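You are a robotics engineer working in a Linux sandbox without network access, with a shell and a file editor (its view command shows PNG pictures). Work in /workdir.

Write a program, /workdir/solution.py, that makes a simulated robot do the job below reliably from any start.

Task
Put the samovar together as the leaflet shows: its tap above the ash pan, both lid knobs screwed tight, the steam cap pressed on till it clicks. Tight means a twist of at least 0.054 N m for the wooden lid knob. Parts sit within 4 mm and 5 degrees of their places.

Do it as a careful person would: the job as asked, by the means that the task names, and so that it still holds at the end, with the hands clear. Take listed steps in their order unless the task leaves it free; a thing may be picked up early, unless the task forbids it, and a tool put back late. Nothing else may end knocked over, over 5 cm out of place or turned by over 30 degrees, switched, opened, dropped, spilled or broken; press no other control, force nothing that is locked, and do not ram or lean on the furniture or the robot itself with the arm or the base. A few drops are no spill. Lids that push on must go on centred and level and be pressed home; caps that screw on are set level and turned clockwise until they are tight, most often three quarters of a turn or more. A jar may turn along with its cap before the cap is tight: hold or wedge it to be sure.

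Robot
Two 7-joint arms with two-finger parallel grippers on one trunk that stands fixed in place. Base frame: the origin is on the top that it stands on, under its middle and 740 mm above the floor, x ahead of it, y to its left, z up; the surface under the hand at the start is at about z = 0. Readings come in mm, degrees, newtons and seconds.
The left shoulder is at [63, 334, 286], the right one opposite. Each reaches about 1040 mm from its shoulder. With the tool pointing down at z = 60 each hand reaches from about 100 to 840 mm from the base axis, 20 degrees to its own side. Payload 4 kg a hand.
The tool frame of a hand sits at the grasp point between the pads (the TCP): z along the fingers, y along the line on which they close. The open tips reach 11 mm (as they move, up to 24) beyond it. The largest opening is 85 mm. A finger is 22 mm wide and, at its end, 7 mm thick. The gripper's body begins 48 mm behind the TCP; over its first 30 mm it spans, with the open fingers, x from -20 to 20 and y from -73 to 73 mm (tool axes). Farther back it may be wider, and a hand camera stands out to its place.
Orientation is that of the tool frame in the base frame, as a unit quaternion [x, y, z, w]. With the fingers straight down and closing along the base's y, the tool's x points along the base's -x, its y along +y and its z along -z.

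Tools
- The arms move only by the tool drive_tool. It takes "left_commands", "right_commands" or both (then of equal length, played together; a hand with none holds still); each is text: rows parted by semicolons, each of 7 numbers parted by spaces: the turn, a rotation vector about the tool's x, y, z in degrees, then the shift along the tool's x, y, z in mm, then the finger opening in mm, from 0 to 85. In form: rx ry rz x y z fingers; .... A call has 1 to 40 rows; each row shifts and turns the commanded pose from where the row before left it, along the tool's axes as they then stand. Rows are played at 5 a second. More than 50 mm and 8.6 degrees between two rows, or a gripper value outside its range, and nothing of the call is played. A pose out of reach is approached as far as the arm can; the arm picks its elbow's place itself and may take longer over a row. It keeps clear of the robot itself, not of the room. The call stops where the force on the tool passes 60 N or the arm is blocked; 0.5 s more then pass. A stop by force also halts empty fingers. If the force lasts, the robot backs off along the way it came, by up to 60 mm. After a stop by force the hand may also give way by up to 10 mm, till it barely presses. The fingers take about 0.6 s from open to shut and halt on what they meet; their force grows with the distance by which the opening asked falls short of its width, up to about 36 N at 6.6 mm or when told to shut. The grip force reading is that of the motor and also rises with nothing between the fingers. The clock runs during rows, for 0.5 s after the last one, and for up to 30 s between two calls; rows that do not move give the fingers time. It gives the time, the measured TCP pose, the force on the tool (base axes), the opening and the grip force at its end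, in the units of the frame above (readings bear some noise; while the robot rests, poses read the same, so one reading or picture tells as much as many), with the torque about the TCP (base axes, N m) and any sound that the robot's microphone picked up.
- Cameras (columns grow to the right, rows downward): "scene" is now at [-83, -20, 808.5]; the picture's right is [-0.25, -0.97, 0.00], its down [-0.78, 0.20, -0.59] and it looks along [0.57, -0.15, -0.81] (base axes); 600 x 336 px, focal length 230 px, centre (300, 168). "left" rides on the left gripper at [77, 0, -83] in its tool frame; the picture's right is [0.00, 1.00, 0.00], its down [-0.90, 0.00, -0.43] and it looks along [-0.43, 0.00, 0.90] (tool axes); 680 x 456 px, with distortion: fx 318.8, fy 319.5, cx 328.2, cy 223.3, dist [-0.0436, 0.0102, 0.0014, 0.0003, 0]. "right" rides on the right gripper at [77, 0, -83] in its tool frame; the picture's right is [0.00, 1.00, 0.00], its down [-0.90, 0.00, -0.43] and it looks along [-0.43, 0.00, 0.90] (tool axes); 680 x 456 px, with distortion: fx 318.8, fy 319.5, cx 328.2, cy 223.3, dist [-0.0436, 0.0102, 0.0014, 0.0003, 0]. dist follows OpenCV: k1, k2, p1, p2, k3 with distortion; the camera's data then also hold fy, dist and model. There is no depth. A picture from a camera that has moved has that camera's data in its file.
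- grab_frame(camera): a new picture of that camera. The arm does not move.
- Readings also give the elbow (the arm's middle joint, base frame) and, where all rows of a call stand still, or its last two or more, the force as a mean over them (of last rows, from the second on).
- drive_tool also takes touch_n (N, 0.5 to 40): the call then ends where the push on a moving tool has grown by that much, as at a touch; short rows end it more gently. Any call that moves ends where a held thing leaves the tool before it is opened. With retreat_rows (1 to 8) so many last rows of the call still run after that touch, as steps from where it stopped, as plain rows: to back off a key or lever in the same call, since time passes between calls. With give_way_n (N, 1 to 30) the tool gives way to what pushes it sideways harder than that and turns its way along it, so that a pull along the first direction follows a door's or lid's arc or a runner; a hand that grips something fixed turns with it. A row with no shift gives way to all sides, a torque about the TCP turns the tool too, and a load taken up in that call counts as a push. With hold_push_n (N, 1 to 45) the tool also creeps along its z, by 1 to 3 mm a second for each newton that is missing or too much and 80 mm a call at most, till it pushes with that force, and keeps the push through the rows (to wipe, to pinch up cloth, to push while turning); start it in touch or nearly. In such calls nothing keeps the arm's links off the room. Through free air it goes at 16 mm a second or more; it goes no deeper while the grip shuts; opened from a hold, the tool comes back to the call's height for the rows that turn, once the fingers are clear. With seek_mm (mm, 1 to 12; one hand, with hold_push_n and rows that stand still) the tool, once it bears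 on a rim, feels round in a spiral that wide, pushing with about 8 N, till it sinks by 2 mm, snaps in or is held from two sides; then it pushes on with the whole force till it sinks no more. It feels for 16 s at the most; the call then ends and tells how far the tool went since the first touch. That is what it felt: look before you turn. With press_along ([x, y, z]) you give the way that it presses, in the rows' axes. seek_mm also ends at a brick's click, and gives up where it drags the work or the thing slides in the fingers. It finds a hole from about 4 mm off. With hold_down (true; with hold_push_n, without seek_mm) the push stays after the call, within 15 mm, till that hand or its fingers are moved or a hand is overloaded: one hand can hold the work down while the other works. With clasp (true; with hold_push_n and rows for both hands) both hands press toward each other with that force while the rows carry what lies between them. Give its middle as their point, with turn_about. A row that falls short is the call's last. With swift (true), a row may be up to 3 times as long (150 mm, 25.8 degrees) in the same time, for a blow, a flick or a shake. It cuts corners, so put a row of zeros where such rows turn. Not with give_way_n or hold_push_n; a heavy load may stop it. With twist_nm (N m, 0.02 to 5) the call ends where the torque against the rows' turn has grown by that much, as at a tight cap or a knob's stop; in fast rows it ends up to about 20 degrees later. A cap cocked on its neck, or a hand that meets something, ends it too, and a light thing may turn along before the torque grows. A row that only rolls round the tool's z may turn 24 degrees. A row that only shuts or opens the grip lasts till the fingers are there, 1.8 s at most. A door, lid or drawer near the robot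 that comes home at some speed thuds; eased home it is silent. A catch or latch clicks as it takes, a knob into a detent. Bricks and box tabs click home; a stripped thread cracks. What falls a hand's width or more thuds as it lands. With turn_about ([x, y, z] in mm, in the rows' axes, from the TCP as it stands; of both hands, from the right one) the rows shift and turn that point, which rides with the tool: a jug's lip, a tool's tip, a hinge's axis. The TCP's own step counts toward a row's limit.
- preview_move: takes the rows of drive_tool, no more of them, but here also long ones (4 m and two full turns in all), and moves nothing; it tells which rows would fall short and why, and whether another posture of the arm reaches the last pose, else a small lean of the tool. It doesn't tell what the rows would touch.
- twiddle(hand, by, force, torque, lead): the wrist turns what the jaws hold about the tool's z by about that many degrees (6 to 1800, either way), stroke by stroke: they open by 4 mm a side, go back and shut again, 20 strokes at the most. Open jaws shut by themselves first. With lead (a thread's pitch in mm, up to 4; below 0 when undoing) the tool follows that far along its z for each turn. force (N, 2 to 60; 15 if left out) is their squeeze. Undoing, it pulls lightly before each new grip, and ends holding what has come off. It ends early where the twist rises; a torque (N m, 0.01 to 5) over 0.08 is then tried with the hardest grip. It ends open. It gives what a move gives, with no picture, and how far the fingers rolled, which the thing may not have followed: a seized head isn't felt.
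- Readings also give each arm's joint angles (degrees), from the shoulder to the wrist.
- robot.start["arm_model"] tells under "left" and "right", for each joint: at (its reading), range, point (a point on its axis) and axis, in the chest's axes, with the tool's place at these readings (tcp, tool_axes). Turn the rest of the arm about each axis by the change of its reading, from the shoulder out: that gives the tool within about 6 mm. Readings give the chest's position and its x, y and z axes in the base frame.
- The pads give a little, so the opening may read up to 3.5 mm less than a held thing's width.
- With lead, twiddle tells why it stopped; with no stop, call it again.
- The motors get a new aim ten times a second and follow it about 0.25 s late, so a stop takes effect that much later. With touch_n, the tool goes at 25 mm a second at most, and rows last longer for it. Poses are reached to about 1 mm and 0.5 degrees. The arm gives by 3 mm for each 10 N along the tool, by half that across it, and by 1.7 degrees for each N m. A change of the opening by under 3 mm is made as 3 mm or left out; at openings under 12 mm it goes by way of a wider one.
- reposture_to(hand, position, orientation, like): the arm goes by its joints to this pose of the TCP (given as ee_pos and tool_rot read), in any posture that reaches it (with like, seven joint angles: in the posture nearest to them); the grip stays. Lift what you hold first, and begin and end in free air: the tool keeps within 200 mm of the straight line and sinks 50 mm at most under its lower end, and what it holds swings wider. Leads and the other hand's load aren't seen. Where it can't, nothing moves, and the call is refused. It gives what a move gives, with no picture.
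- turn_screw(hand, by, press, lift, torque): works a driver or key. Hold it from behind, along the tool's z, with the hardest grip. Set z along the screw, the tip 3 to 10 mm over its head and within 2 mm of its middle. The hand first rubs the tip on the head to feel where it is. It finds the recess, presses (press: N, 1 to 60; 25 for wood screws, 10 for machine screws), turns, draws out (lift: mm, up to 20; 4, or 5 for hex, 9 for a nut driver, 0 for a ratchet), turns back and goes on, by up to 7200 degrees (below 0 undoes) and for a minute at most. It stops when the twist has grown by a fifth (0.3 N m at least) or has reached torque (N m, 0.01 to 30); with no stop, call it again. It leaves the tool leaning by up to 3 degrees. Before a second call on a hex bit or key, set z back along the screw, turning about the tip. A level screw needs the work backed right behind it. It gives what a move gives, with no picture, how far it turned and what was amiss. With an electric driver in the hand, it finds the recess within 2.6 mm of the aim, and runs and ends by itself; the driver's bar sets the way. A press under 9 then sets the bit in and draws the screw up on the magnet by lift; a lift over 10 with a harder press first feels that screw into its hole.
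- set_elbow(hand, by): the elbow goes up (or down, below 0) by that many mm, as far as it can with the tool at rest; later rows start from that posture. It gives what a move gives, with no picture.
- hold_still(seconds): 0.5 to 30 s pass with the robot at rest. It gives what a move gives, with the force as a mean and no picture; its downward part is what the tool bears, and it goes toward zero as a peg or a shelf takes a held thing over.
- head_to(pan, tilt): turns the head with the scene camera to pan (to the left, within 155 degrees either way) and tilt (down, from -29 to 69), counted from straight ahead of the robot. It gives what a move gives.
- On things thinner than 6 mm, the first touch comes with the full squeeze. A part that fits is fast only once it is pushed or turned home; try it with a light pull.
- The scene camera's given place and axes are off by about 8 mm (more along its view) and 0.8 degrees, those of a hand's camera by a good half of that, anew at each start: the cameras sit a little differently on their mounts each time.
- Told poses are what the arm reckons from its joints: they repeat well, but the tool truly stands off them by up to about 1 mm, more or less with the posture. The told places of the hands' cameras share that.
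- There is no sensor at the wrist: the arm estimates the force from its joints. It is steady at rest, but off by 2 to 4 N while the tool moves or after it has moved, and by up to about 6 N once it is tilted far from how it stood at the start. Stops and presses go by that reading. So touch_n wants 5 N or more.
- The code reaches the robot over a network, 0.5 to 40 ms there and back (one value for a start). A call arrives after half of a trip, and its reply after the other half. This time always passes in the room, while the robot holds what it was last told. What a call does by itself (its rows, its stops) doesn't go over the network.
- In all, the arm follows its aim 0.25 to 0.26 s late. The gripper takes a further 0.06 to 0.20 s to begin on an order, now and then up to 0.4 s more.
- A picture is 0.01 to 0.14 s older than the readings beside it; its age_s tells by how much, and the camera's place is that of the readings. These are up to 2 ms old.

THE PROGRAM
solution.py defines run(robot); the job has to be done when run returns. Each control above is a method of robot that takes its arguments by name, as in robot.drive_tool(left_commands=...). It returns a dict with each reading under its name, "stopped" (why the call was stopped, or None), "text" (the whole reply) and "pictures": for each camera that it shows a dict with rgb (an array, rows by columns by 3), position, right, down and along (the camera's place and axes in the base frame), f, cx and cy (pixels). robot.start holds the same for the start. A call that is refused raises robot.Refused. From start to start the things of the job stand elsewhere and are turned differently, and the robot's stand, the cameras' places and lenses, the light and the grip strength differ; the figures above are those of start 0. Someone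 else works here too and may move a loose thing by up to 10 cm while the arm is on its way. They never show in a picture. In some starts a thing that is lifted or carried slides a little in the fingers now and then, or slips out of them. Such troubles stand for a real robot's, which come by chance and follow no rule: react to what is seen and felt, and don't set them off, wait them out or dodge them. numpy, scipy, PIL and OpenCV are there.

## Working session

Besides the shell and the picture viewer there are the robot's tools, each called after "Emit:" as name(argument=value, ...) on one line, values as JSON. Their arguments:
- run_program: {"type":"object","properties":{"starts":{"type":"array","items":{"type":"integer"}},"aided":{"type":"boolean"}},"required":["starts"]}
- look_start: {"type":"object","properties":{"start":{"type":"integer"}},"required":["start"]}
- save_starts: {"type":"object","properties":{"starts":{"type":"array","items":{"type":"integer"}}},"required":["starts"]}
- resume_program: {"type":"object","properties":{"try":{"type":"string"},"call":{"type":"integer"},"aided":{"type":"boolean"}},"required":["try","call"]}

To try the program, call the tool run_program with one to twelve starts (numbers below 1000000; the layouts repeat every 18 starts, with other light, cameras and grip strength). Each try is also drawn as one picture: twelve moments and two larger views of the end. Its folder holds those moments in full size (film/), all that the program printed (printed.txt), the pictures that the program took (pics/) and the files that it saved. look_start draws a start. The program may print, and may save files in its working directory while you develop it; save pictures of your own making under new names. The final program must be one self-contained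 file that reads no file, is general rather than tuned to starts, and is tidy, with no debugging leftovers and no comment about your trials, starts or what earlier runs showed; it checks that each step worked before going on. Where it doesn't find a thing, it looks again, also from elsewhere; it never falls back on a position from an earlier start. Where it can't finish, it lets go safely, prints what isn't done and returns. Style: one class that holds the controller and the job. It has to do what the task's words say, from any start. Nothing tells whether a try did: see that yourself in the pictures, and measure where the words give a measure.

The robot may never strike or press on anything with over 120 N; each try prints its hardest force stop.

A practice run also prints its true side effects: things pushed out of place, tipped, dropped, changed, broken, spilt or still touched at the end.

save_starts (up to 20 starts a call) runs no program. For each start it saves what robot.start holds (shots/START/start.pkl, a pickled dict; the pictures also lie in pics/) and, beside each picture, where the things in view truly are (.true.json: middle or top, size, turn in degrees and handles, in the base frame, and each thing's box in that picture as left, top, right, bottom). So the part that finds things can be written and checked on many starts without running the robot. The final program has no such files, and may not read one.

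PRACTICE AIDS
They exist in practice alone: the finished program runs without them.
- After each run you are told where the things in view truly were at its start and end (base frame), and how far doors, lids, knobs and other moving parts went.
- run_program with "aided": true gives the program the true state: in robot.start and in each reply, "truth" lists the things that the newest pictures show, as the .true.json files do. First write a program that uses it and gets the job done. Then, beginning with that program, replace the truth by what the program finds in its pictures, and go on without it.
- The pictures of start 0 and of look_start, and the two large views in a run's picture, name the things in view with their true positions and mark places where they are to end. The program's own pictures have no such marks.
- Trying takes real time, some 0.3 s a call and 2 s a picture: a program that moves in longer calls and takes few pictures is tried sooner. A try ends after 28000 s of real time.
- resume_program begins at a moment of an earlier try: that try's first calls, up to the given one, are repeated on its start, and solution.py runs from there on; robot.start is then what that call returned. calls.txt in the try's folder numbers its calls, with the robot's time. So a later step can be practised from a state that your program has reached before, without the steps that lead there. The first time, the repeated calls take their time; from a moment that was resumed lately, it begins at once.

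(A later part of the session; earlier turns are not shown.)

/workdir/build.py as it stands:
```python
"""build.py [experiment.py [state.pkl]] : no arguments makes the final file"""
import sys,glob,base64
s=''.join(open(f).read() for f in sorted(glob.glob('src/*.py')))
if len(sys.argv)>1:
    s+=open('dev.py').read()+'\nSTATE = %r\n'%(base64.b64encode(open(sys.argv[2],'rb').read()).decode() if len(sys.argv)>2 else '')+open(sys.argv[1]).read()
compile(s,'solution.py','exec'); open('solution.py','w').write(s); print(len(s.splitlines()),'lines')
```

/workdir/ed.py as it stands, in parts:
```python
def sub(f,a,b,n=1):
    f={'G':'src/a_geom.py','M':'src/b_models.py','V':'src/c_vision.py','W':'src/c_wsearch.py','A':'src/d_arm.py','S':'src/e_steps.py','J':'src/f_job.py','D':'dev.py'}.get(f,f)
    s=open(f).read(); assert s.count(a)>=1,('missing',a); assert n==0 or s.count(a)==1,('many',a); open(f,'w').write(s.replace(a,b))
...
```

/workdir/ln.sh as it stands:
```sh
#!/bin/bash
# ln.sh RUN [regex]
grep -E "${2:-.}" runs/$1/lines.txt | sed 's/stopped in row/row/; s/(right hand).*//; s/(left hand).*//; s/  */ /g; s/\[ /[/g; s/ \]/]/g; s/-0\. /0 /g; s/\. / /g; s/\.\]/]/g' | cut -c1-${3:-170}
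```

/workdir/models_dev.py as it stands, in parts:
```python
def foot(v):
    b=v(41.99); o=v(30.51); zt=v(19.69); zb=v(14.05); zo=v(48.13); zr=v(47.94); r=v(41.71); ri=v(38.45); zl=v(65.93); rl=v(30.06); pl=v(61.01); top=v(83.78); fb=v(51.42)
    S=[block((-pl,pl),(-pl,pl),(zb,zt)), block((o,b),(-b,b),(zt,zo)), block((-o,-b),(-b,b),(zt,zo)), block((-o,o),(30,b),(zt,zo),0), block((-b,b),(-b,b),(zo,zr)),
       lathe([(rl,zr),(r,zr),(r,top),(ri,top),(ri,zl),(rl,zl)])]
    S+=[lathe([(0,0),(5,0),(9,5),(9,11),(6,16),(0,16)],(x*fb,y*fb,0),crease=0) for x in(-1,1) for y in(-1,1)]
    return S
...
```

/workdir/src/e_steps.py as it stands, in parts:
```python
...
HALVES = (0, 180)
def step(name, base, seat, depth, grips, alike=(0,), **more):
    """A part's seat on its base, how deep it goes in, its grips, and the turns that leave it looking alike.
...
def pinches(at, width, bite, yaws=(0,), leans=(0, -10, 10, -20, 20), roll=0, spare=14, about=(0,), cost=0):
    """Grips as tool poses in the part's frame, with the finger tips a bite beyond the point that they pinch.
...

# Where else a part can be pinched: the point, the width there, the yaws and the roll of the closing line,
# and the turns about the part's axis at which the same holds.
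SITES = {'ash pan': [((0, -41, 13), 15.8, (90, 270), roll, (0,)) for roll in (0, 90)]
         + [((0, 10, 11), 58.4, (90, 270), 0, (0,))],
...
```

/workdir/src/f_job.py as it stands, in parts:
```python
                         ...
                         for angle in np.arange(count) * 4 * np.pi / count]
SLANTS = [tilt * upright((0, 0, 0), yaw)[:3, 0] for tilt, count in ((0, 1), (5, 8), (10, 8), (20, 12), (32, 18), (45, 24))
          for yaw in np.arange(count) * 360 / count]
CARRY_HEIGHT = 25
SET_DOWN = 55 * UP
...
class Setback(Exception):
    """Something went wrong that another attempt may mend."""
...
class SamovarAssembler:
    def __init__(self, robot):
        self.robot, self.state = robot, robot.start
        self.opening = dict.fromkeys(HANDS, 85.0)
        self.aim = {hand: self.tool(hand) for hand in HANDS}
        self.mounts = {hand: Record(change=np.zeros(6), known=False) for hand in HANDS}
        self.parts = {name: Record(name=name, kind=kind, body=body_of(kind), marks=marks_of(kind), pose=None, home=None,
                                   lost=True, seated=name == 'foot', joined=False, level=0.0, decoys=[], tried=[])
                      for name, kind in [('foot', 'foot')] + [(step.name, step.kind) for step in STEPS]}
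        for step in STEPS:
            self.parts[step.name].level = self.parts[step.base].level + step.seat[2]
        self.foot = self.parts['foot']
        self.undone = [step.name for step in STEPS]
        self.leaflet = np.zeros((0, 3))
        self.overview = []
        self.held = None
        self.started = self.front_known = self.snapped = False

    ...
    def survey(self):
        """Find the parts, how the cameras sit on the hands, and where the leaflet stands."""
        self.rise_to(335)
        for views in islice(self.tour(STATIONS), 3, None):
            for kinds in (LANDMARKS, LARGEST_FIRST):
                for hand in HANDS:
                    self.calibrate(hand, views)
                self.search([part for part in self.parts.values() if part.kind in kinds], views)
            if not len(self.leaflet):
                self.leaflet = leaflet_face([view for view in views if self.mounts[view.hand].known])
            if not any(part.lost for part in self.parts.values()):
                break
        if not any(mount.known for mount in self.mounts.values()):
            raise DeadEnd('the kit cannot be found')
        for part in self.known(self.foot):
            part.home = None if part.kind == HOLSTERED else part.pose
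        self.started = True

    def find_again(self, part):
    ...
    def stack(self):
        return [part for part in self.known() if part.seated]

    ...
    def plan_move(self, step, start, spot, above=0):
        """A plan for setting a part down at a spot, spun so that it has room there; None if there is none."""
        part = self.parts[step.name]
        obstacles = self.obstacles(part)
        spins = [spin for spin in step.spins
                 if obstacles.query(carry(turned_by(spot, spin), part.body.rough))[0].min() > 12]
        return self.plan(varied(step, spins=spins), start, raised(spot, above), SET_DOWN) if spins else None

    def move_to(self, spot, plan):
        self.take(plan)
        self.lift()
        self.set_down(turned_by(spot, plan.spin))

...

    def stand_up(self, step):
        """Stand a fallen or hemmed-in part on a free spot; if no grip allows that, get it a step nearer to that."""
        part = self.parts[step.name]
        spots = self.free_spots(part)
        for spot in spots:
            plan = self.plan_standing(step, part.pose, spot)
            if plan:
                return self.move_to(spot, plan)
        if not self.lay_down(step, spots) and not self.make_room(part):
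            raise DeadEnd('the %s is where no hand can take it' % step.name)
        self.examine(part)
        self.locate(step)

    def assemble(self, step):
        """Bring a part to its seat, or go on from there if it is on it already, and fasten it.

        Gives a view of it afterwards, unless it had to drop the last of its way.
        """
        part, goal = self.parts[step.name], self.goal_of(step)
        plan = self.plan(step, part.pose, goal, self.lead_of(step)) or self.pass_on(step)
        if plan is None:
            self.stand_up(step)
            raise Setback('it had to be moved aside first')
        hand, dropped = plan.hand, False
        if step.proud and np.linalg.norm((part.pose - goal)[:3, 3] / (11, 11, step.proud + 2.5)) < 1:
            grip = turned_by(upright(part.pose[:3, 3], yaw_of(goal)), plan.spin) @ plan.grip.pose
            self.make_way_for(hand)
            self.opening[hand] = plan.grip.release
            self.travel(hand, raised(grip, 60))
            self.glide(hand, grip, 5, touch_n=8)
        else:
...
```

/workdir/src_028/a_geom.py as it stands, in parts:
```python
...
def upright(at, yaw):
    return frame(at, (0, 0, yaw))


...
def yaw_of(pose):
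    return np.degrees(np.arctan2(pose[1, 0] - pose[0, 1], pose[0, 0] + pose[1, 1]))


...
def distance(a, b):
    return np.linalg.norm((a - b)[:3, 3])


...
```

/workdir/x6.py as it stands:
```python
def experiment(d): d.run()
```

```bash
cd /workdir && cat src/b_models.py && cat t38.py && ./ln.sh 028_start209 "." 150 | head -50
```

```text
# ---------------------------------------------------------------- the kit
# Each part stands on z = 0 of its own frame; in the finished samovar all frames are turned alike,
# with the tap and the ash pan's front towards -y and the teapot's spout towards -x.

BOARD = 8.0


def foot_shapes():
    ball = [(0, 0), (5, 0), (9, 5), (9, 10), (6, 14), (0, 14)]
    return [block((-61, 61), (-61, 61), (14, 20)), block((-42, 42), (-42, 42), (44, 48)),
            block((-30.5, 30.5), (30, 42), (20, 44), crease=0),
            lathe([(30, 48), (41, 48), (41, 80), (41.8, 81), (41.8, 82.3), (40.5, 83.6), (38.7, 83.6), (37.4, 82.3),
                   (37.4, 62), (30, 62)]),
            *[block((side * 30.5, side * 42), (-42, 42), (20, 44)) for side in (-1, 1)],
            *[lathe(ball, (x, y, 0), crease=0) for x in (-51, 51) for y in (-51, 51)]]


def pan_shapes():
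    handle = [(0, 0), (4, 0), (4, 6.5), (7.9, 10.4), (7.9, 18.3), (4, 21.4), (0, 21.4)]
    return [block((-29.2, 29.2), (-22.7, 46), (0, 22), crease=0.1), block((-34.6, 34.6), (-25.4, -22.7), (0, 25.4)),
            lathe(handle, (0, -25.4, 13), (0, -1, 0), crease=0)]


def grate_shapes():
    slot = [(12.1, -1.9), (30, -1.9), (30, 1.9), (12.1, 1.9)]
    return [lathe([(0, 0), (36.3, 0), (36.3, 4.6), (3.8, 4.6), (3.8, 11), (7, 14), (7, 25.7), (6, 26.7), (0, 26.7)]),
            *[marking(slot, upright((0, 0, 4.6), yaw)) for yaw in range(0, 360, 36)]]


def boiler_shapes():
    shapes = [lathe([(43, 0), (46, 0), (46, 16), (54, 25), (61.5, 40), (64.4, 60), (65, 80), (64, 100), (60.5, 125),
                     (57.5, 125), (61, 100), (62, 70), (58, 42), (46.5, 17), (24.5, 17), (24.5, 29.5), (22, 29.5),
                     (22, 12), (43, 12)]),
              lathe([(0, 24.5), (9.8, 24.5), (9.8, 50), (6.8, 50), (6.8, 28), (0, 28)], (0, -95, 0)),
              *rod((0, -57, 38.4, 4.9), (0, -86, 38.4, 4.9)),
              *rod((0, -104, 36.7, 4), (0, -113.5, 34.8, 4), (0, -116.5, 29.5, 4), (0, -116.5, 12, 3.1))]
    for side in (-1, 1):
        grip = [(0, -15), (5, -15), (6, -9), (6, 9), (5, 15), (0, 15)]
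        shapes.append(lathe(grip, (side * 88.7, 0, 105.3), (0, 1, 0), crease=0))
        for y in (-20.4, 20.4):
            shapes += rod((side * 60, y, 99, 2.1), (side * 84, y, 105.3, 2.1), (side * 88.7, 0.8 * y, 105.3, 2.1))
    return shapes


def plug_shapes():
    key = [(4.8, 28), (13.9, 38), (10, 47.7), (0, 54), (-10, 47.7), (-13.9, 38), (-4.8, 28)]
    return [lathe([(0, 0), (5.9, 0), (5.9, 21.3), (8.4, 21.3), (8.4, 24), (4.1, 24), (4.1, 28), (0, 28)]),
            prism(key, -2.6, 2.6, frame(turn=(90, 0, 0)))]


def lid_shapes():
    return [lathe([(54, 0), (56.5, 0), (56.5, 6), (61.3, 6), (61.3, 9.1), (57, 12.5), (24.8, 12.5), (24.8, 18.6),
                   (21.7, 18.6), (21.7, 9), (54, 9)]),
            lathe([(0, 12), (4.7, 12), (4.7, 19), (0, 19)], (0, 44, 0)),
            *[lathe([(0, 12), (2.6, 12), (2.6, 21), (0, 21)], (x, 0, 0)) for x in (-47, 47)]]


def teapot_shapes():
    return [lathe([(0, 0), (32, 0), (32, 7), (38, 15), (42.5, 25), (44.3, 35), (43.5, 45), (40.2, 51), (36.2, 56),
                   (28, 62.5), (26.5, 65.6), (24.3, 65.6), (24.3, 62), (39, 45), (39, 22), (27, 5), (0, 5)],
                  crease=0.15),
            *rod((36, 0, 52, 4), (61, 0, 54.4, 4), (69, 0, 47.2, 4), (68.7, 0, 32.5, 4), (62.8, 0, 25.3, 4),
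                 (40, 0, 21.2, 4)),
            *rod((-41, 0, 26, 7.5), (-56.5, 0, 29.9, 6), (-60.4, 0, 40, 5.2), (-63.5, 0, 51.2, 4.4),
                 (-72.8, 0, 60.2, 3.8))]


def turned(*profile, crease=0.3):
    return lambda: [lathe(profile, crease=crease)]


SHAPES = {
    'foot': foot_shapes, 'ash pan': pan_shapes, 'grate': grate_shapes, 'boiler': boiler_shapes, 'tap plug': plug_shapes,
    'lid': lid_shapes, 'teapot': teapot_shapes,
    'flue pipe': turned((18.4, 0), (20.9, 0), (20.9, 13), (26, 13), (26, 17), (20.9, 17), (20.9, 149.8),
                        (18.4, 149.8)),
    'steam cap': turned((0, 0), (7.9, 0), (7.9, 13.2), (3.3, 17.3), (0, 17.3), crease=0),
    'knob': turned((0, 0), (7.2, 0), (10.4, 10), (10.4, 21.5), (6.8, 25.6), (0, 25.6), crease=0),
    'crown': turned((22, 0), (24.6, 0), (24.6, 14.4), (38.3, 31), (38.3, 40.7), (35.7, 40.7), (35.7, 33.7),
                    (27, 33.7), (18.5, 14), (22, 14)),
    'strainer': turned((0, 0), (18.5, 0), (21, 3.7), (22.8, 31.7), (26.9, 31.7), (26.9, 40.6), (20.8, 40.6),
                       (18, 3), (0, 3)),
    'teapot lid': turned((0, 0), (18.5, 0), (18.5, 6.3), (26, 6.3), (26, 7.6), (18.8, 12.4), (4.5, 16.5), (4.5, 18.5),
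                         (6.7, 21), (6.7, 26.8), (3.8, 29.5), (0, 29.5), crease=0),
}

# How a part can come to rest when it falls over: its spin about its axis and the tilt of that axis.
Rest = namedtuple('Rest', 'spin tilt')
STANDS = Rest(0, 0)
FALLEN = {'ash pan': [(-90, 90), (-3, 90), (183, 90), (-90, 177)], 'grate': [(0, 144)],
          'boiler': [(24, 66), (156, 66), (-33, 69), (-147, 69), (-51, 82), (-129, 82), (54, 112), (126, 112)],
          'tap plug': [(0, 78), (90, 100)], 'flue pipe': [(0, 92)], 'steam cap': [(0, 90), (0, 141)],
          'knob': [(0, 90), (0, 57), (0, 124)], 'crown': [(0, 66), (0, 180)], 'strainer': [(0, 78), (0, 180)],
          'teapot': [(spin, 68) for spin in (57, -57, 90, -90, 129, -129)], 'teapot lid': [(0, 135)]}
# Tilts from which a part, when let go, tips on to its base or its side by itself.
TIPPING = {'grate': (40, 60), 'teapot lid': (40, 60), 'crown': (85,)}


def finger_reach(opening):
    """How far the finger tips stand beyond the TCP."""
    return 24 - 57.2 + np.sqrt(57.2 ** 2 - (opening / 2 - 6) ** 2)


def finger_tips(opening):
    """The outer corners of the fingers' ends, in the tool frame."""
    return list(product((-11, 11), (-opening / 2 - 7, opening / 2 + 7), [finger_reach(opening)]))


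def hand_shapes(opening):
    """The gripper with its camera, in the tool frame."""
    side_on = frame(turn=np.ones(3) * 120 / np.sqrt(3))
    tip, pad = finger_reach(opening), opening / 2
    knuckle = (62 + 0.07 * opening, -68 - 0.28 * opening)

    def link(a, b, half_width):
        a, b = np.array(a), np.array(b)
        along = 7 * unit(b - a)
        across = along[::-1] * [-1, 1]
        corners = [a - along - across, b + along - across, b + along + across, a - along + across]
        return prism(corners, -half_width, half_width, side_on)

    shapes = [prism([(-43, -80), (43, -80), (22, -48), (-22, -48)], -20, 20, side_on),
              lathe([(0, -160), (43, -160), (43, -90), (25, -80), (0, -80)]),
              block((-56, -35), (-22, 22), (-128, -80)), block((40, 84), (-15, 15), (-128, -104)),
              prism([(-45, -30), (45, -30), (45, -3), (-45, -3)], -18, 18,
                    frame((77, 0, -83), (0, -25.5, 0)) @ side_on)]
    for side in (-1, 1):
        shapes += [block((-11, 11), (side * pad, side * (pad + 7)), (tip - 38, tip)),
                   block((-8.5, 8.5), (side * (pad + 7), side * (pad + 13.5)), (tip - 45, tip - 6)),
                   link((side * (pad + 9), tip - 46), (side * (pad + 26), tip - 52), 13.5),
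                   link((side * 13, -84), (side * (pad + 9), tip - 47), 19),
                   link((side * (pad + 26), tip - 52), (side * knuckle[0], knuckle[1]), 13.5)]
    return shapes


@lru_cache(maxsize=None)
def body_of(kind):
    return solid(SHAPES[kind]())


@lru_cache(maxsize=None)
def marks_of(kind):
    """What tells a round part's yaw: all of it but its turned main shape; None if it has no such marks."""
    return solid(SHAPES[kind]()[1:]) if kind in ('grate', 'boiler', 'lid', 'teapot') else None


@lru_cache(maxsize=None)
def resting(kind, rest):
    """The pose in which a part stands, or lies tipped towards +x, on z = 0 at the origin."""
    if rest == STANDS:
        return np.eye(4)
    pose = turned_by(frame(turn=(0, rest.tilt, 0)), rest.spin)
    points = carry(pose, body_of(kind).rows[:, :3])
    low, high = points.min(0), points.max(0)
    return moved(pose, -np.r_[(low + high)[:2] / 2, low[2]])


def rests_of(kind):
    return [STANDS, *[Rest(*angles) for angles in FALLEN.get(kind, [])]]


def rest_at(kind, pose):
    """The way of resting that a pose is nearest to."""
    return max(rests_of(kind), key=lambda rest: resting(kind, rest)[2, :3] @ pose[2, :3])


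def floor_under(kind, pose):
    """The level of the table or board on which a part rests, or over which it is."""
    return min(carry(pose, body_of(kind).rows[:, :3])[:, 2].min(), BOARD)


@lru_cache(maxsize=12)
def hand_body(opening):
    return solid(hand_shapes(opening))
"""which steps have no plan when the foot has been moved"""
from t33 import *
for run in sys.argv[1:]:
  shots=pickle.load(open(f'runs/{run}/shots.pkl','rb')); s0=[s for s in shots if s['poses']['foot'] is not None and s['held']=='ash pan'][0]; print(run,s0['poses']['foot'][:2,3],yaw_of(s0['poses']['foot']))
  for dx,dy in ((0,0),(50,0),(100,0),(70,70),(70,-70),(0,100),(0,-100),(-70,70),(-70,-70),(-100,0)):
    j=job_of(s0); j.foot.pose=moved(j.foot.pose,(dx,dy,0)); j.state={**{h+'_ee_pos':[300,0,300] for h in HANDS},**{h+'_tool_rot':[0,1,0,0] for h in HANDS},**{h+'_joint angles':[0]*7 for h in HANDS}}; bad=[]
    gap=j.obstacles(j.foot).query(carry(j.foot.pose,j.foot.body.skin))[0].min()
    for st in STEPS:
        p=j.parts[st.name]; g=j.goal_of(st)
        if j.plan(st,p.pose,g,j.lead_of(st)) is None: bad.append(st.name+('*' if all(j.plan(st,upright((*xy,8),yaw_of(p.pose)),g,j.lead_of(st)) is None for xy in ((450,-450),(400,100))) else ''))
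        p.pose=g; p.seated=True
    print('  ',dx,dy,'gap %.0f'%gap,bad,flush=True)
44 search 16 t72 missing [] []
44 search 16 t72 missing [] []
44 mounts {'right': [3.0, -0.4, 3.4, -0.2, 0.4, 0.0], 'left': [1.5, -3.9, 0.3, 0.2, 0.2, -0.3]} leaflet 1316
48 find_front foot 0.62/572 [-0.3 0.1 -0.1] y0.0 t0.0 err [0.1 0.4 -0.1] -0.6 t0
48 front [516.1 -186.6 -0.1] 86.4 err [0.1 0.4 -0.1] -0.6 t0
48 PLAN ash pan t106 right gc 2.5 turn 0 spin 0 cost 14.2
51 reach_for ash pan 0.82/145 [-0.1 0.1 -0.1] y-0.3 t0.0 err [0.9 -0.8 -0.1] 0.1 t0
55 grip w16.1 F 36.7 0.70 [0.4 0 0.3] err [0.5 0.1 0.1] 0.4 t0
59 load ash pan 0.70/0.70/69 w16.1 [0 0 0.1] [0 0.1 -0.1] err [0.4 -0.7 0.4] 0.5 t0 lag [0 0 0.2]
61 load ash pan 0.67/0.70/72 w16.1 [0.1 0.1 0.4] [-0.3 0.1 -0.1] err [0.5 -0.6 0.6] 0.4 t0 lag [-0.3 0.2 -0]
61 bring foot 0.14/393 [7.1 3.7 -0] y0.2 t0.0 err [-91.8 -3.9 -0.1] -2.4 t0
61 SETBACK ash pan the samovar has been moved
65 load ash pan 0.73/0.70/69 w16.1 [-0.1 0 0] [0.1 0.3 -0.1] err [0.4 0 0.8] 0.4 t1 lag [0.1 0.1 0.3]
71 down ash pan tilt 0 err [0.5 -0.9 0.1] 0.4 t0
82 search 4 t150 missing [] [('foot', [616.0, -179.0, 0.0])]
86 find_front foot 0.60/594 [-0.4 -0.1 -0] y-0.6 t0.0 err [1 -0.4 -0] -1.0 t0
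86 front [616 -179.4 -0] 88.0 err [1 -0.4 -0] -1.0 t0
86 PLAN ash pan t158 right gc 0.031314912575027255 turn 0 spin 0 cost 8.7
89 reach_for ash pan 0.80/126 [0.1 -0.1 -0.1] y-0.3 t0.1 err [0.6 -0.9 -0] 0.1 t0
93 grip w16.1 F 36.7 0.74 [0.2 0.2 -0.4] err [0.8 -0.9 -0] -0.2 t0
97 load ash pan 0.79/0.74/50 w15.6 [0 0 -0.1] [0 0 -0.1] err [0.9 -0.4 0] -0.7 t0 lag [0.2 -0.6 -0]
103 down ash pan tilt 0 err [2.1 -0.9 0] -0.6 t0
103 SETBACK ash pan it had to be moved aside first
103 PLAN ash pan t178 right gc 2.0 turn 0 spin 0 cost 10.5
106 reach_for ash pan 0.74/227 [-1 0.3 0.1] y0.1 t0.0 err [1.1 -0.6 0.1] -0.5 t0
110 grip w60.0 F 36.6 0.78 [-1 0.1 0.2] err [0.6 0.2 0.1] 0.4 t0
114 load ash pan 0.78/0.78/226 w60.0 [0 0 0] [0 0.1 0.1] err [0.6 -0.1 0.8] 0.4 t0 lag [-0.5 0.1 0.2]
120 down ash pan tilt 0 err [0.1 -0.9 0] 0.4 t0
120 SETBACK ash pan it had to be moved aside first
120 PLAN ash pan t198 right gc 0.75 turn 0 spin 60 cost 11.1
123 reach_for ash pan 0.83/98 [0.4 0.3 0.1] y0.0 t0.0 err [0.4 -0.6 0.1] 0.4 t0
127 grip w15.6 F 36.5 0.72 [0.4 -0.1 0.3] err [1.3 -0.4 0.1] 0.1 t0
132 load ash pan 0.79/0.72/48 w15.6 [0 0.1 -0.1] [-0.1 0.3 -0.1] err [1 -0.2 0.9] -0.6 t0 lag [0.1 0.2 0.1]
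138 down ash pan tilt 0 err [1.1 0.1 0] -0.6 t0
138 SETBACK ash pan it had to be moved aside first
140 PLAN ash pan t224 right gc 0.0 turn 0 spin 0 cost 8.9
143 reach_for ash pan 0.78/128 [-0.1 -0.2 -0.1] y-0.4 t0.0 err [0.9 -0.2 -0.1] -1.1 t0
147 grip w15.6 F 36.6 0.65 [-0.4 0.1 -0.1] err [-0.1 -0.5 -0] -0.3 t0
151 load ash pan 0.82/0.65/51 w15.6 [0.1 0.1 -0.1] [-0.1 -0.4 -0.1] err [0.4 -0.3 -0.2] -0.7 t0 lag [-0.3 -0.7 0.2]
157 down ash pan tilt 0 err [1.1 1.1 0] -0.6 t0
157 SETBACK ash pan it had to be moved aside first
157 PLAN ash pan t242 right gc 0.7500000000000014 turn 0 spin 0 cost 9.7
160 reach_for ash pan 0.76/105 [0 -0.5 0.1] y-0.3 t0.0 err [1 0.5 0.1] -1.0 t0
164 grip w15.6 F 37.0 0.67 [0.5 0.6 -0.2] err [1.3 0.5 0.1] 0.2 t0
168 load ash pan 0.79/0.67/47 w15.6 [-0.1 0 0] [0 0 0] err [0.6 0.2 0.8] 0.2 t0 lag [-0.6 -0.1 0.2]
174 down ash pan tilt 0 err [1.1 0.1 0] 0.4 t0
174 SETBACK ash pan it had to be moved aside first
176 PLAN ash pan t264 right gc 4.2688682810876344e-08 turn 0 spin 0 cost 10.3
180 reach_for ash pan 0.76/193 [0.1 0 -0.3] y0.0 t0.0 err [1.1 0 -0.3] 0.4 t0
184 grip w15.6 F 36.6 0.74 [0.1 -0.1 -0.4] err [1 0 -0.4] 0.5 t0
```

```bash
cd /workdir && cat fake.py && ls runs | tail -30 && ls runs/028_start209
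```

```text
"""a kinematic stand-in with oracle vision, to catch plain bugs: python fake.py START [loud] [trouble...]"""
import sys,pickle,json,glob,os,numpy as np,time
exec(open('solution.py').read())
st=sys.argv[1]; S=pickle.load(open(f'shots/{st}/start.pkl','rb')); truth=[]
for f in glob.glob(f'shots/{st}/pics/*.true.json'):
    for t in json.load(open(f))['things']:
        if not any(t['name']==u['name'] and t['centre']==u['centre'] for u in truth): truth.append(t)
TROUBLE=sys.argv[3:]
W=[Record(kind=TRUE[t['name']],pose=true_pose(t),t=t) for t in truth if t['name'] in TRUE]
LEAF=[w for w in W if w.kind=='leaflet']; W=[w for w in W if w.kind!='leaflet']
assert len(W)==14,[w.kind for w in W]
def nearest(body,pose):
    k=([k for k in SHAPES if body_of(k) is body]+['lid'])[0]
    return min([w for w in W if w.kind==k],key=lambda w:distance(w.pose,pose))
def like(w,pose):
    p=w.pose; per={'grate':36,'foot':90,'tap plug':180,'lid':360,'ash pan':360,'boiler':360,'teapot':360}.get(w.kind,1e-3)
    d=yaw_of(inverse(p)@pose); return turned_by(p,d-wrap(d,per))
def fit(tracks,views,others=(),scales=(),mount=None):
    for t in tracks:
        w=nearest(t.body,t.pose); ok=distance(w.pose,t.pose)<(30 if w.kind=='boiler' else 14) and len(views)
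        t.score=.7 if ok else .1; t.seen=100
        if ok: t.pose=like(w,t.pose)
    return tracks[0]
likeliest=lambda views,body,pose,*a,**k:pose
facing=lambda views,kind,pose:pose
def recess_contrast(view,foot): return .5*(abs(yaw_of(inverse(nearest(body_of('foot'),foot).pose)@foot))<10)
def leaflet_face(views):
    if not LEAF: return np.zeros((0,3))
    t=LEAF[0].t; P=upright([*t['centre'][:2],0],t['yaw'])
    return carry(P,[(x,-96+z*.5,z) for x in range(-210,211,10) for z in range(0,270,10)])
def free_pixels(v): return None
def make_view(p,m=None): return Record(pose=frame(p['position']),told=frame(p['position']),screens=[])
def search(s,parts,views):
    for p in parts: p.lost=True
    for p in parts:
        c=[w for w in W if w.kind==p.kind and not any(q.pose is not None and not q.lost and q.kind==p.kind and distance(q.pose,w.pose)<9 for q in s.parts.values())
           and sum(np.linalg.norm((v.pose-w.pose)[:2,3])<250 for v in views)>1]
        if c: p.pose=turned_by(c[0].pose,90*(p.kind=='foot')); p.lost=False
def calibrate(s,h,views): s.mounts[h].known=any(v.hand==h for v in views)
def examine(s,part):
    hand=s.nearest_hand(middle_of(part)); spot=middle_of(part); side=np.degrees(np.arctan2(*(SHOULDER[hand][:2]-spot)[::-1])); s.make_way_for(hand); v=s.look_from(hand,part,(side-65,side+65),-15)
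    if len(v)<2: print('   examine views',len(v),spot)
    part.pose=nearest(part.body,part.pose).pose
    if 30<tilt_of(part.pose)<170 and part.kind not in ('tap plug','ash pan','boiler','teapot'): part.pose=min((turned_by(part.pose,a) for a in range(360)),key=lambda P:P[2,0])
    return Record(pose=part.pose,score=.7,seen=100)
SamovarAssembler.examine=examine
LAST=[0,None]; _take=SamovarAssembler.take
def take(s,plan):
    LAST[:]=plan.grip,plan.step.kind
    if tilt_of(s.parts[plan.step.name].pose)>30: print('    salvage',plan.hand,'cost %.0f gc %.0f'%(plan.cost,plan.grip.cost))
    _take(s,plan)
SamovarAssembler.take=take
_ta=SamovarAssembler.turn_about
def turn_about(s,hand,axis,angle):
    _ta(s,hand,axis,angle)
    if not s.held and abs(angle)>4.9:
        w=[w for w in W if w.kind=='boiler'][0]; shove(w,turned_by(w.pose,angle-np.copysign(4.8,angle))); print('   nudge %.1f'%angle)
SamovarAssembler.turn_about=turn_about
_tr=SamovarAssembler.travel
def travel(s,hand,goal):
    try: _tr(s,hand,goal)
    except Setback as e:
        if 'clear way' in str(e):
            here,(there,margin)=np.array(s.state[hand+'_joint angles']),joint_angles(hand,goal); o=s.obstacles()
            print('   NOWAY',sys._getframe(1).f_code.co_name,hand,'m%.0f'%margin,here.round(),there is not None and there.round(),'room %.0f %.0f'%(s.room_at(hand,here,o),s.room_at(hand,there,o) if margin>0 else -99),
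                  'ups',[round(s.room_at(hand,a,o)) for a in higher_postures(hand,here)],'downs',margin>0 and [round(s.room_at(hand,a,o)) for a in higher_postures(hand,there)],'z',[round(arm_at(hand,a)[0][2,3]) for a in higher_postures(hand,here)],margin>0 and [round(arm_at(hand,a)[0][2,3]) for a in higher_postures(hand,there)])
        raise
SamovarAssembler.travel=travel
RNG=np.random.default_rng(int(os.environ.get('SEED',0)))
SamovarAssembler.search=search; SamovarAssembler.calibrate=calibrate
def shove(w,P):
    on=[st.kind for st in STEPS if st.base==w.kind]
    for o in W:
        if o.kind in on and any(distance(w.pose@frame(st.seat),o.pose)<7 for st in STEPS if st.base==w.kind and st.kind==o.kind): shove(o,P@inverse(w.pose)@o.pose)
    w.pose=P
class Fake:
    class Refused(Exception): pass
    def __init__(s): s.start=dict(S,truth=truth*('truth' in TROUBLE),stopped=None,text=''); s.s=dict(s.start); s.held=None; s.turned=0; s.cost={}; s.nheld=0
    def put(s,h,T,q,dt,what):
        s.s=dict(s.s,stopped=None,text=''); s.s[h+'_ee_pos']=T[:3,3].tolist(); s.s[h+'_tool_rot']=Rotation.from_matrix(T[:3,:3]).as_quat().tolist(); s.s['time_s']+=dt
        s.cost[what]=s.cost.get(what,0)+dt
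        if q is None:
            q,m=joint_angles(h,T)
            if m<=0: print('   short of reach'); q=s.s[h+'_joint angles']
        s.s[h+'_joint angles']=list(q)
        if s.held and s.held[0]==h:
            shove(s.held[1],T@s.held[2]); s.nheld+=1
            if 'drop:'+s.held[1].kind.replace(' ','_') in TROUBLE and s.nheld==2:
                TROUBLE.remove('drop:'+s.held[1].kind.replace(' ','_')); w=s.held[1]; w.pose=upright((*(w.pose[:2,3]+5),8),yaw_of(w.pose)+10); s.held=None; s.s[h+'_width']=0
            if s.held: s.fall(h)
        return s.s
    def fall(s,h):
        w=s.held[1]; key='fall:'+w.kind.replace(' ','_')
        if key in TROUBLE and s.nheld==int(os.environ.get('NH',1)):
            TROUBLE.remove(key); r=rests_of(w.kind)[1:][RNG.integers(len(FALLEN[w.kind]))]; tree=cKDTree(np.vstack([carry(o.pose,body_of(o.kind).skin)[:,:2] for o in W if o is not w]))
            for R in range(70,4000,2):
                xy=w.pose[:2,3]+RNG.uniform(-R,R,2); P=upright((*xy,8*RNG.integers(2)),RNG.uniform(0,360))@resting(w.kind,r)
                if tree.query(carry(P,body_of(w.kind).skin)[:,:2])[0].min()>2 and xy[0]<715: break
            w.pose=P; s.held=None; s.s[h+'_width']=0; print('FELL',w.kind,r.tilt,xy.round(),'top to %.0f'%np.degrees(np.arctan2(P[1,2],P[0,2])),'gap %.0f'%tree.query(carry(P,body_of(w.kind).skin)[:,:2])[0].min(),'t%.0f'%s.s['time_s'])
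    def T(s,h): return frame(s.s[h+'_ee_pos'],Rotation.from_quat(s.s[h+'_tool_rot']).as_rotvec(degrees=True))
    def drive_tool(s,**k):
        h='left' if 'left_commands' in k else 'right'; T=T0=s.T(h); rows=[[float(x) for x in r.split()] for r in k[h+'_commands'].split(';')]
        assert len(rows)<=40; stop=None; dt=.5; text=''
        for v in rows:
            assert np.linalg.norm(v[3:6])<=50 and np.linalg.norm(v[:3])<=8.6 and 0<=v[6]<=85,v
            T2=T@frame(v[3:6],v[:3]); dt+=max(.2,np.linalg.norm(v[3:6])/25*('touch_n' in k))
            if s.held and s.held[0]==h and 'touch_n' in k:
                w=s.held[1]; P=T2@s.held[2]; step=[x for x in STEPS if x.kind==w.kind][0]
                z=8 if np.linalg.norm((P-W0.pose)[:2,3])>110 else SEAT[step.name]+step.proud
                low=carry(P,body_of(w.kind).rows[:,:3])[:,2].min() if z==8 else P[2,3]
                if low<z and step.way[2]: T=raised(T2,z-low); stop="row's line"; break
            if not s.held and k.get('touch_n',0)>=16: text='heard: snap'; w=[w for w in W if w.kind=='steam cap'][0]; w.pose[2,3]=SEAT['steam cap']; stop="row's line"; break
            T=T2
            if 'twist_nm' in k and RNG.random()<.1: stop='twist'; break
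        if not s.held and k.get('touch_n')==10: w=[w for w in W if w.kind=='ash pan'][0]; w.pose=W0.pose@frame(STEPS[0].seat)
        q=s.s[h+'_joint angles']; roll=np.abs(T[:3,2:]-T0[:3,2:]).max()<.01
        s.put(h,T,[*q[:6],q[6]+SENSE[h][6]*sum(r[2] for r in rows)] if roll else None,dt,'roll' if roll and len(rows)>1 else 'drive'); o=rows[-1][6]
        assert abs(s.s[h+'_joint angles'][6])<=175
        if o==0 and not s.held and s.s[h+'_width']>0:
            if LAST[1] is not None:
                P=T@inverse(LAST[0].pose); w=min([w for w in W if w.kind==LAST[1]],key=lambda w:distance(w.pose,P))
                if distance(w.pose,P)<8: s.held=(h,w,inverse(T)@w.pose,LAST[0].width); s.nheld=0
                LAST[1]=None
        if o>0 and s.held and s.held[0]==h:
            w=s.held[1]; s.held=None
            if np.linalg.norm((w.pose-W0.pose)[:2,3])<110:
                if w.kind=='boiler': shove(w,upright((*w.pose[:2,3],SEAT['boiler']),yaw_of(w.pose)))
            else:
                r=STANDS if w.kind in ('grate','teapot lid') and tilt_of(w.pose)<65 else rest_at(w.kind,w.pose); assert tilt_of(w.pose)<=180
                if r==STANDS: w.pose=upright((*w.pose[:2,3],8),yaw_of(w.pose) if tilt_of(w.pose)<30 else 0)
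                else:
                    P=w.pose@inverse(resting(w.kind,r))
                    if tilt_of(P)>3:
                        ax=w.pose[:3,2]; P=upright((*carry(w.pose,body_of(w.kind).rough.mean(0))[:2],8),np.degrees(np.arctan2(ax[1],ax[0]))); w.pose=P@resting(w.kind,r)
        s.s[h+'_width']=s.held[3] if s.held and s.held[0]==h else o; s.s['stopped']=stop; s.s['text']=text; return s.s
    def reposture_to(s,hand,position,orientation,like):
        for t in list(TROUBLE):
            if t.startswith('move:') and s.s['time_s']>float(t.split(':')[2]):
                TROUBLE.remove(t); w=[w for w in W if w.kind==t.split(':')[1].replace('_',' ')][0]; M=eval(os.environ.get('MOVE','-50,40,20')); shove(w,moved(w.pose,(*M[:2],0),(0,0,M[2])))
        return s.put(hand,frame(position,Rotation.from_quat(orientation).as_rotvec(degrees=True)),like,1+np.abs(np.subtract(like,s.s[hand+'_joint angles'])).max()/20,'reposture')
    def twiddle(s,hand,by,**k):
        T=turned_by(s.T(hand),by); s.put(hand,T,None,7,'twiddle'); s.turned+=1
        w=min([w for w in W if w.kind=='knob'],key=lambda w:distance(w.pose,T)); w.pose[2,3]=max(w.pose[2,3]-.27,SEAT['left knob'])
        if w.pose[2,3]==SEAT['left knob']:
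            s.s['stopped']='tight'
            for o in W:
                if o.kind in ('boiler','lid'): shove(o,turned_by(o.pose,-1.1))
        return s.s
    def grab_frame(s,camera):
        N={v:k for k,v in TRUE.items()}
        T=[dict(name=N[w.kind],centre=carry(w.pose,[*OFFSET.get(w.kind,(0,0)),62.7 if w.kind=='boiler' else 10]).round().tolist(),yaw=round(yaw_of(w.pose)),tilt=round(tilt_of(w.pose)),foot_top_z=[w.pose[2,3],0]) for w in W]
        return dict(pictures={camera:{}},text='',truth=T*('live' in TROUBLE))
W0=[w for w in W if w.kind=='foot'][0]; SEAT={'foot':0}
for x in STEPS: SEAT[x.name]=SEAT[x.base]+x.seat[2]
os.makedirs('/tmp/fake',exist_ok=True); os.chdir('/tmp/fake'); t=time.time()
Dev.say=lambda s,*a: print(s.robot.n,*a) if sys.argv[2:3]==['loud'] or a[0] in ('SETBACK','end') and sys.argv[2:3]!=['quiet'] else 0
if os.environ.get('ONLY'):
    def experiment(d):
        import copy
        d.survey(); d.find_front(); d.park('right'); d.park('left'); name=os.environ['ONLY'].replace('_',' ')
        for step in STEPS:
            part=d.parts[step.name]
            if step.name==name: break
            w=nearest(part.body,part.pose); w.pose=part.pose=d.goal_of(step); part.seated=True
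            if step.proud: d.join(step)
        keep=[w.pose.copy() for w in W],{k:dict(vars(p)) for k,p in d.parts.items()},dict(F.s),dict(d.aim); res=[]
        for k in range(int(os.environ.get('REP',10))):
            for w,P in zip(W,keep[0]): w.pose=P.copy()
            for n,v in keep[1].items(): vars(d.parts[n]).update({**v,'tried':[],'decoys':[]})
            F.s=dict(keep[2]); d.state=F.s; d.aim=dict(keep[3]); d.held=F.held=None; d.opening=dict.fromkeys(HANDS,85.)
            TROUBLE[:]=['fall:'+step.kind.replace(' ','_')]; os.environ['NH']=str(RNG.integers(1,5)); t0=F.s['time_s']; c0=time.time()
            try: d.persist(step.name,partial(d.put_on,step)); r='ok'
            except (DeadEnd,Setback) as e: r='DEAD '+str(e)
            print('  ->',r,'t%.0f cpu%.0f'%(F.s['time_s']-t0,time.time()-c0),flush=True); res.append(r=='ok')
        print('RESULT',name,sum(res),len(res))
F=Fake(); run(F); print(st,'sim %.0f'%F.s['time_s'],{k:round(v) for k,v in F.cost.items()},'cpu %.0f'%(time.time()-t))
025_start152
025_start153
025_start156
025_start158
025_start167
026_start0
027_start109
027_start124
027_start128
027_start130
027_start131
027_start133
027_start141
027_start149
027_start154
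027_start155
027_start157
027_start159
028_start200
028_start201
028_start202
028_start203
028_start204
028_start205
028_start206
028_start207
028_start208
028_start209
028_start210
028_start211
calls.txt
film
film.png
lines.txt
log.txt
pics
printed.txt
shots.pkl
solution.py
state044.pkl
```

```bash
cd /workdir && cat > /tmp/e16.py <<'EOF'
from ed import *
sub('S', '''

# Where else a part can be pinched''', '''
FOOT = step('foot', 'foot', (0, 0, 0), 0, pinches((0, 39, 83), 5, 14, HALVES, (0, -10, 10), spare=20,
                                                  about=range(0, 360, 45)))


# Where else a part can be pinched''')
sub('J', '''        self.held = None
        self.started''', '''        self.held = self.site = None
        self.started''')
sub('J', '''        self.started = True
''', '''        self.site, self.started = self.foot.pose, True
''')
sub('J', '''    def stand_up(self, step):''', '''    def return_foot(self):
        """Stand the foot back where it was at first, if it has been moved and is empty; tells whether that was so."""
        spot = upright(self.site[:3, 3], yaw_of(self.foot.pose))
        astray = len(self.stack()) == 1 and distance(spot, self.foot.pose) > 20
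        plan = astray and self.plan_move(FOOT, self.foot.pose, spot)
        if plan:
            self.move_to(spot, plan)
        return bool(plan)

    def stand_up(self, step):''')
sub('J', '''            self.stand_up(step)
            raise Setback('it had to be moved aside first')''', '''            if not self.return_foot():
                self.stand_up(step)
            raise Setback('room had to be made first')''')
sub('J', '''SLANTS = [tilt * upright((0, 0, 0), yaw)[:3, 0] for tilt, count in ((0, 1), (5, 8), (10, 8), (20, 12), (32, 18), (45, 24))
          for yaw in np.arange(count) * 360 / count]''', '''SLANTS = [tilt * upright((0, 0, 0), yaw)[:3, 0]
          for tilt, count in ((0, 1), (5, 8), (10, 8), (20, 12), (32, 18), (45, 24))
          for yaw in np.arange(count) * 360 / count]''')
EOF
PYTHONPATH=. python /tmp/e16.py && sed -i "s/step=\[x for x in STEPS if x.kind==w.kind\]\[0\]/step=[x for x in [*STEPS,FOOT] if x.kind==w.kind][0]/; s/z=8 if np.linalg.norm((P-W0.pose)\[:2,3\])>110 else/z=0 if w is W0 else 8 if np.linalg.norm((P-W0.pose)[:2,3])>110 else/" fake.py && python build.py x6.py && MOVE="100,0,0" python fake.py 0 loud move:foot:130 | head -40 | cut -c1-170; grep -n "def distance" -A4 src/a_geom.py
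```

```text
2156 lines
44 search 16 t69 missing [] []
44 search 16 t69 missing [] []
44 mounts {'right': [0.0, 0.0, 0.0, 0.0, 0.0, 0.0], 'left': [0.0, 0.0, 0.0, 0.0, 0.0, 0.0]} leaflet 1161
48 find_front foot 0.70/100 [0. 0. 0.] y0.0 t0.0 
48 front [ 506. -165.    0.] 58.0 
48 PLAN ash pan t75 right gc 2.5 turn 0 spin 0 cost 14.5
51 reach_for ash pan 0.70/100 [0. 0. 0.] y0.0 t0.0 
55  grip w15.8 F 0.1 0.70 [ 0. -0. -0.] 
60  load ash pan 0.70/0.70/100 w15.8 [ 0. -0.  0.] [-0.  0. -0.]    lag [ 0. -0.  0.]
62  load ash pan 0.70/0.70/100 w15.8 [ 0. -0.  0.] [-0.  0. -0.]    lag [0. 0. 0.]
62 bring foot 0.70/100 [0. 0. 0.] y0.0 t0.0 
64  lag [-0.  0. -0.]
65  load ash pan 0.70/0.70/100 w15.8 [ 0. -0.  0.] [-0.  0. -0.]    lag [-0.  0. -0.]
68  load ash pan 0.70/0.70/100 w15.8 [ 0. -0.  0.] [-0.  0. -0.]    lag [-0.  0.  0.]
68  in ash pan pecks 1 [ 20.4 -12.7   0.9] F [0.0, 0.0, 0.0]
74 confirm ash pan 0.70/100 [0. 0. 0.] y0.0 t0.0 
74 PLAN grate t108 right gc 0.0 turn 36 spin 108 cost 9.5
77 reach_for grate 0.70/100 [0. 0. 0.] y0.0 t0.0 
81  grip w14.0 F 0.1 0.70 [ 0.7  0.  -0. ] 
85  load grate 0.70/0.70/100 w14.0 [-0.  0. -0.] [0. 0. 0.]    lag [-0. -0.  0.]
87  load grate 0.70/0.70/100 w14.0 [ 0. -0. -0.] [-0.  0.  0.]    lag [-0. -0.  0.]
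87 bring foot 0.70/100 [0. 0. 0.] y0.0 t0.0 
88  lag [-0. -0.  0.]
89  load grate 0.70/0.70/100 w14.0 [ 0. -0. -0.] [0. 0. 0.]    lag [-0. -0.  0.]
92  load grate 0.70/0.70/100 w14.0 [ 0. -0. -0.] [0. 0. 0.]   stop lag [ 0. -0.  0.]
92  in grate pecks 1 [-0.  0.  0.] F [0.0, 0.0, 0.0]
96 confirm grate 0.70/100 [-0.7  0.2  0. ] y-0.0 t0.0 
96 PLAN boiler t130 right gc 0.0 turn 0 spin 1 cost 9.3
100 reach_for boiler 0.70/100 [0. 0. 0.] y0.0 t0.0 
104  grip w3.0 F 0.1 0.70 [-0. -0. -0.] 
109  load boiler 0.70/0.70/100 w3.0 [ 0. -0.  0.] [ 0. -0. -0.]    lag [0. 0. 0.]
111  load boiler 0.70/0.70/100 w3.0 [0. 0. 0.] [-0. -0. -0.]    lag [0. 0. 0.]
111 bring foot 0.10/100 [0. 0. 0.] y0.0 t0.0 
111 SETBACK boiler the samovar has been moved
Setback with the boiler: the samovar has been moved.
115  load boiler 0.70/0.70/100 w3.0 [ 0. -0.  0.] [ 0.  0. -0.]    lag [ 0.  0. -0.]
121  down boiler tilt 0 
131 search 4 t178 missing [] [('foot', [606.0, -165.0, 0.0])]
139 review foot 0.70/100 [0. 0. 0.] y0.0 t0.0 
139 REVIEW t191 
76:def distance(a, b):
77-    return np.linalg.norm((a - b)[:3, 3])
78-
79-
80-def bearing(start, end):Exception ignored on flushing sys.stdout:
BrokenPipeError: [Errno 32] Broken pipe
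```

View /workdir/runs/028_start209/film.png

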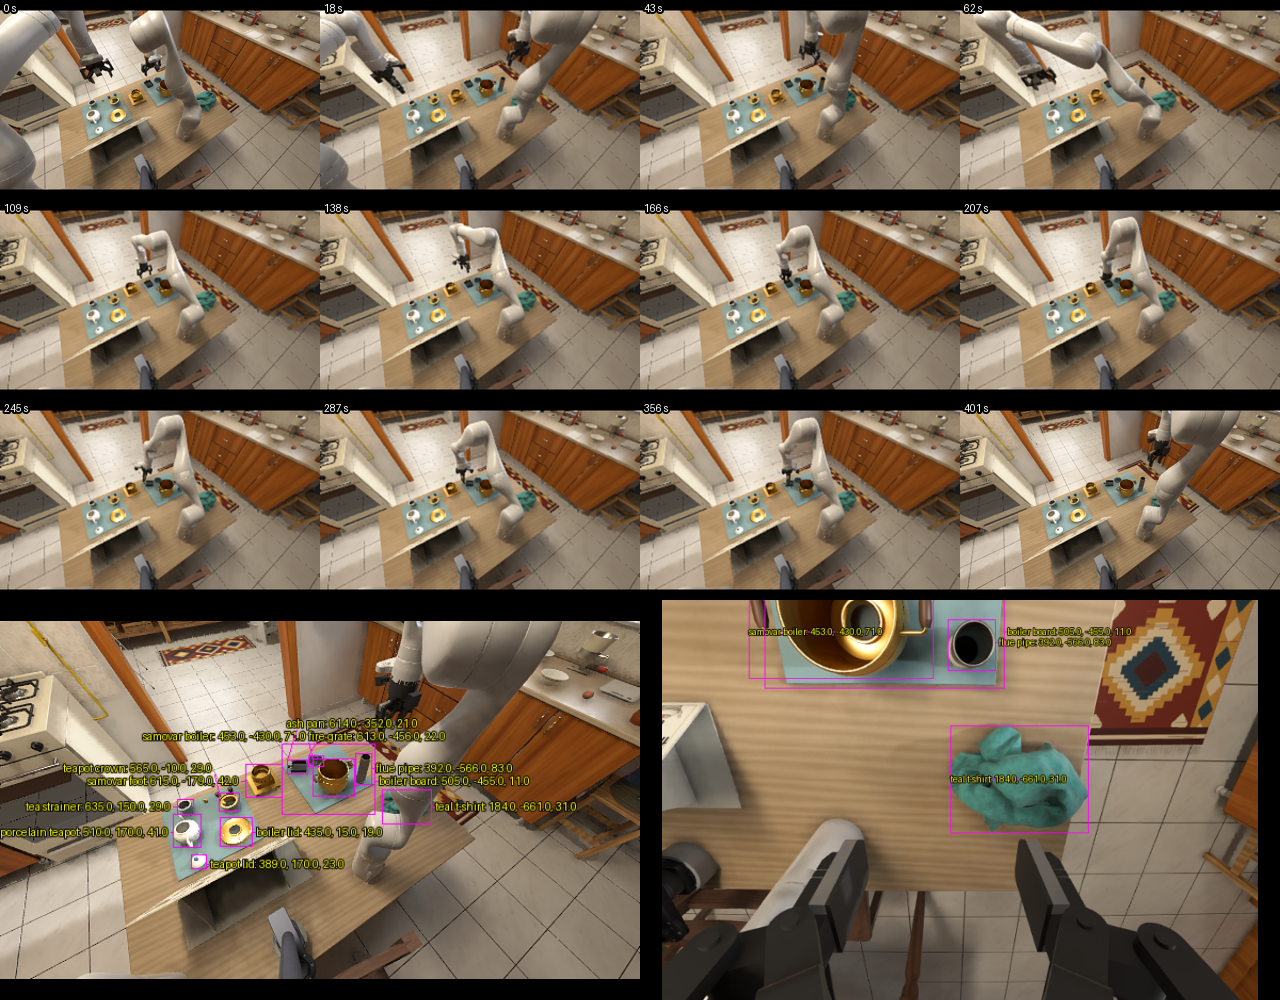

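```bash
cd /workdir && MOVE="100,0,20" python fake.py 0 loud move:foot:78 > /tmp/o.txt; grep -v " load\| lag" /tmp/o.txt | head -24 | cut -c1-150; tail -2 /tmp/o.txt
```

```text
44 search 16 t69 missing [] []
44 search 16 t69 missing [] []
44 mounts {'right': [0.0, 0.0, 0.0, 0.0, 0.0, 0.0], 'left': [0.0, 0.0, 0.0, 0.0, 0.0, 0.0]} leaflet 1161
48 find_front foot 0.70/100 [0. 0. 0.] y0.0 t0.0 
48 front [ 506. -165.    0.] 58.0 
48 PLAN ash pan t75 right gc 2.5 turn 0 spin 0 cost 14.5
51 reach_for ash pan 0.70/100 [0. 0. 0.] y0.0 t0.0 
55  grip w15.8 F 0.1 0.70 [ 0. -0. -0.] 
62 bring foot 0.10/100 [0. 0. 0.] y0.0 t0.0 
62 SETBACK ash pan the samovar has been moved
Setback with the ash pan: the samovar has been moved.
72  down ash pan tilt 0 
83 search 4 t119 missing [] [('foot', [606.0, -165.0, 0.0])]
87 find_front foot 0.70/100 [0. 0. 0.] y0.0 t0.0 
87 front [ 606. -165.    0.] 78.0 
87 PLAN foot t126 right gc 0.0 turn 0 spin 0 cost 8.7
90 reach_for foot 0.70/100 [0. 0. 0.] y0.0 t0.0 
94  grip w5.0 F 0.1 0.70 [-0.  0.  0.] 
104  down foot tilt 0 
104 SETBACK ash pan room had to be made first
Setback with the ash pan: room had to be made first.
106 PLAN ash pan t147 right gc 2.5 turn 0 spin 0 cost 17.3
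109 reach_for ash pan 0.70/100 [ 0. -0.  0.] y0.0 t0.0 
113  grip w15.8 F 0.1 0.70 [ 0. -0. -0.] 
563 end t938 wall {'drive_tool': 0, 'reposture_to': 0, 'grab_frame': 0, 'twiddle': 0} cpu 16 MB 216
0 sim 938 {'drive': 400, 'roll': 93, 'reposture': 207, 'twiddle': 238} cpu 16
```

```bash
cd /workdir && cp -r src src_029 && df -h /workdir | tail -1 && free -m | head -2
```

```text
/dev/vda        252G  3.5G   78G   5% /
               total        used        free      shared  buff/cache   available
Mem:            3984         338        3578          13         301        3646
```

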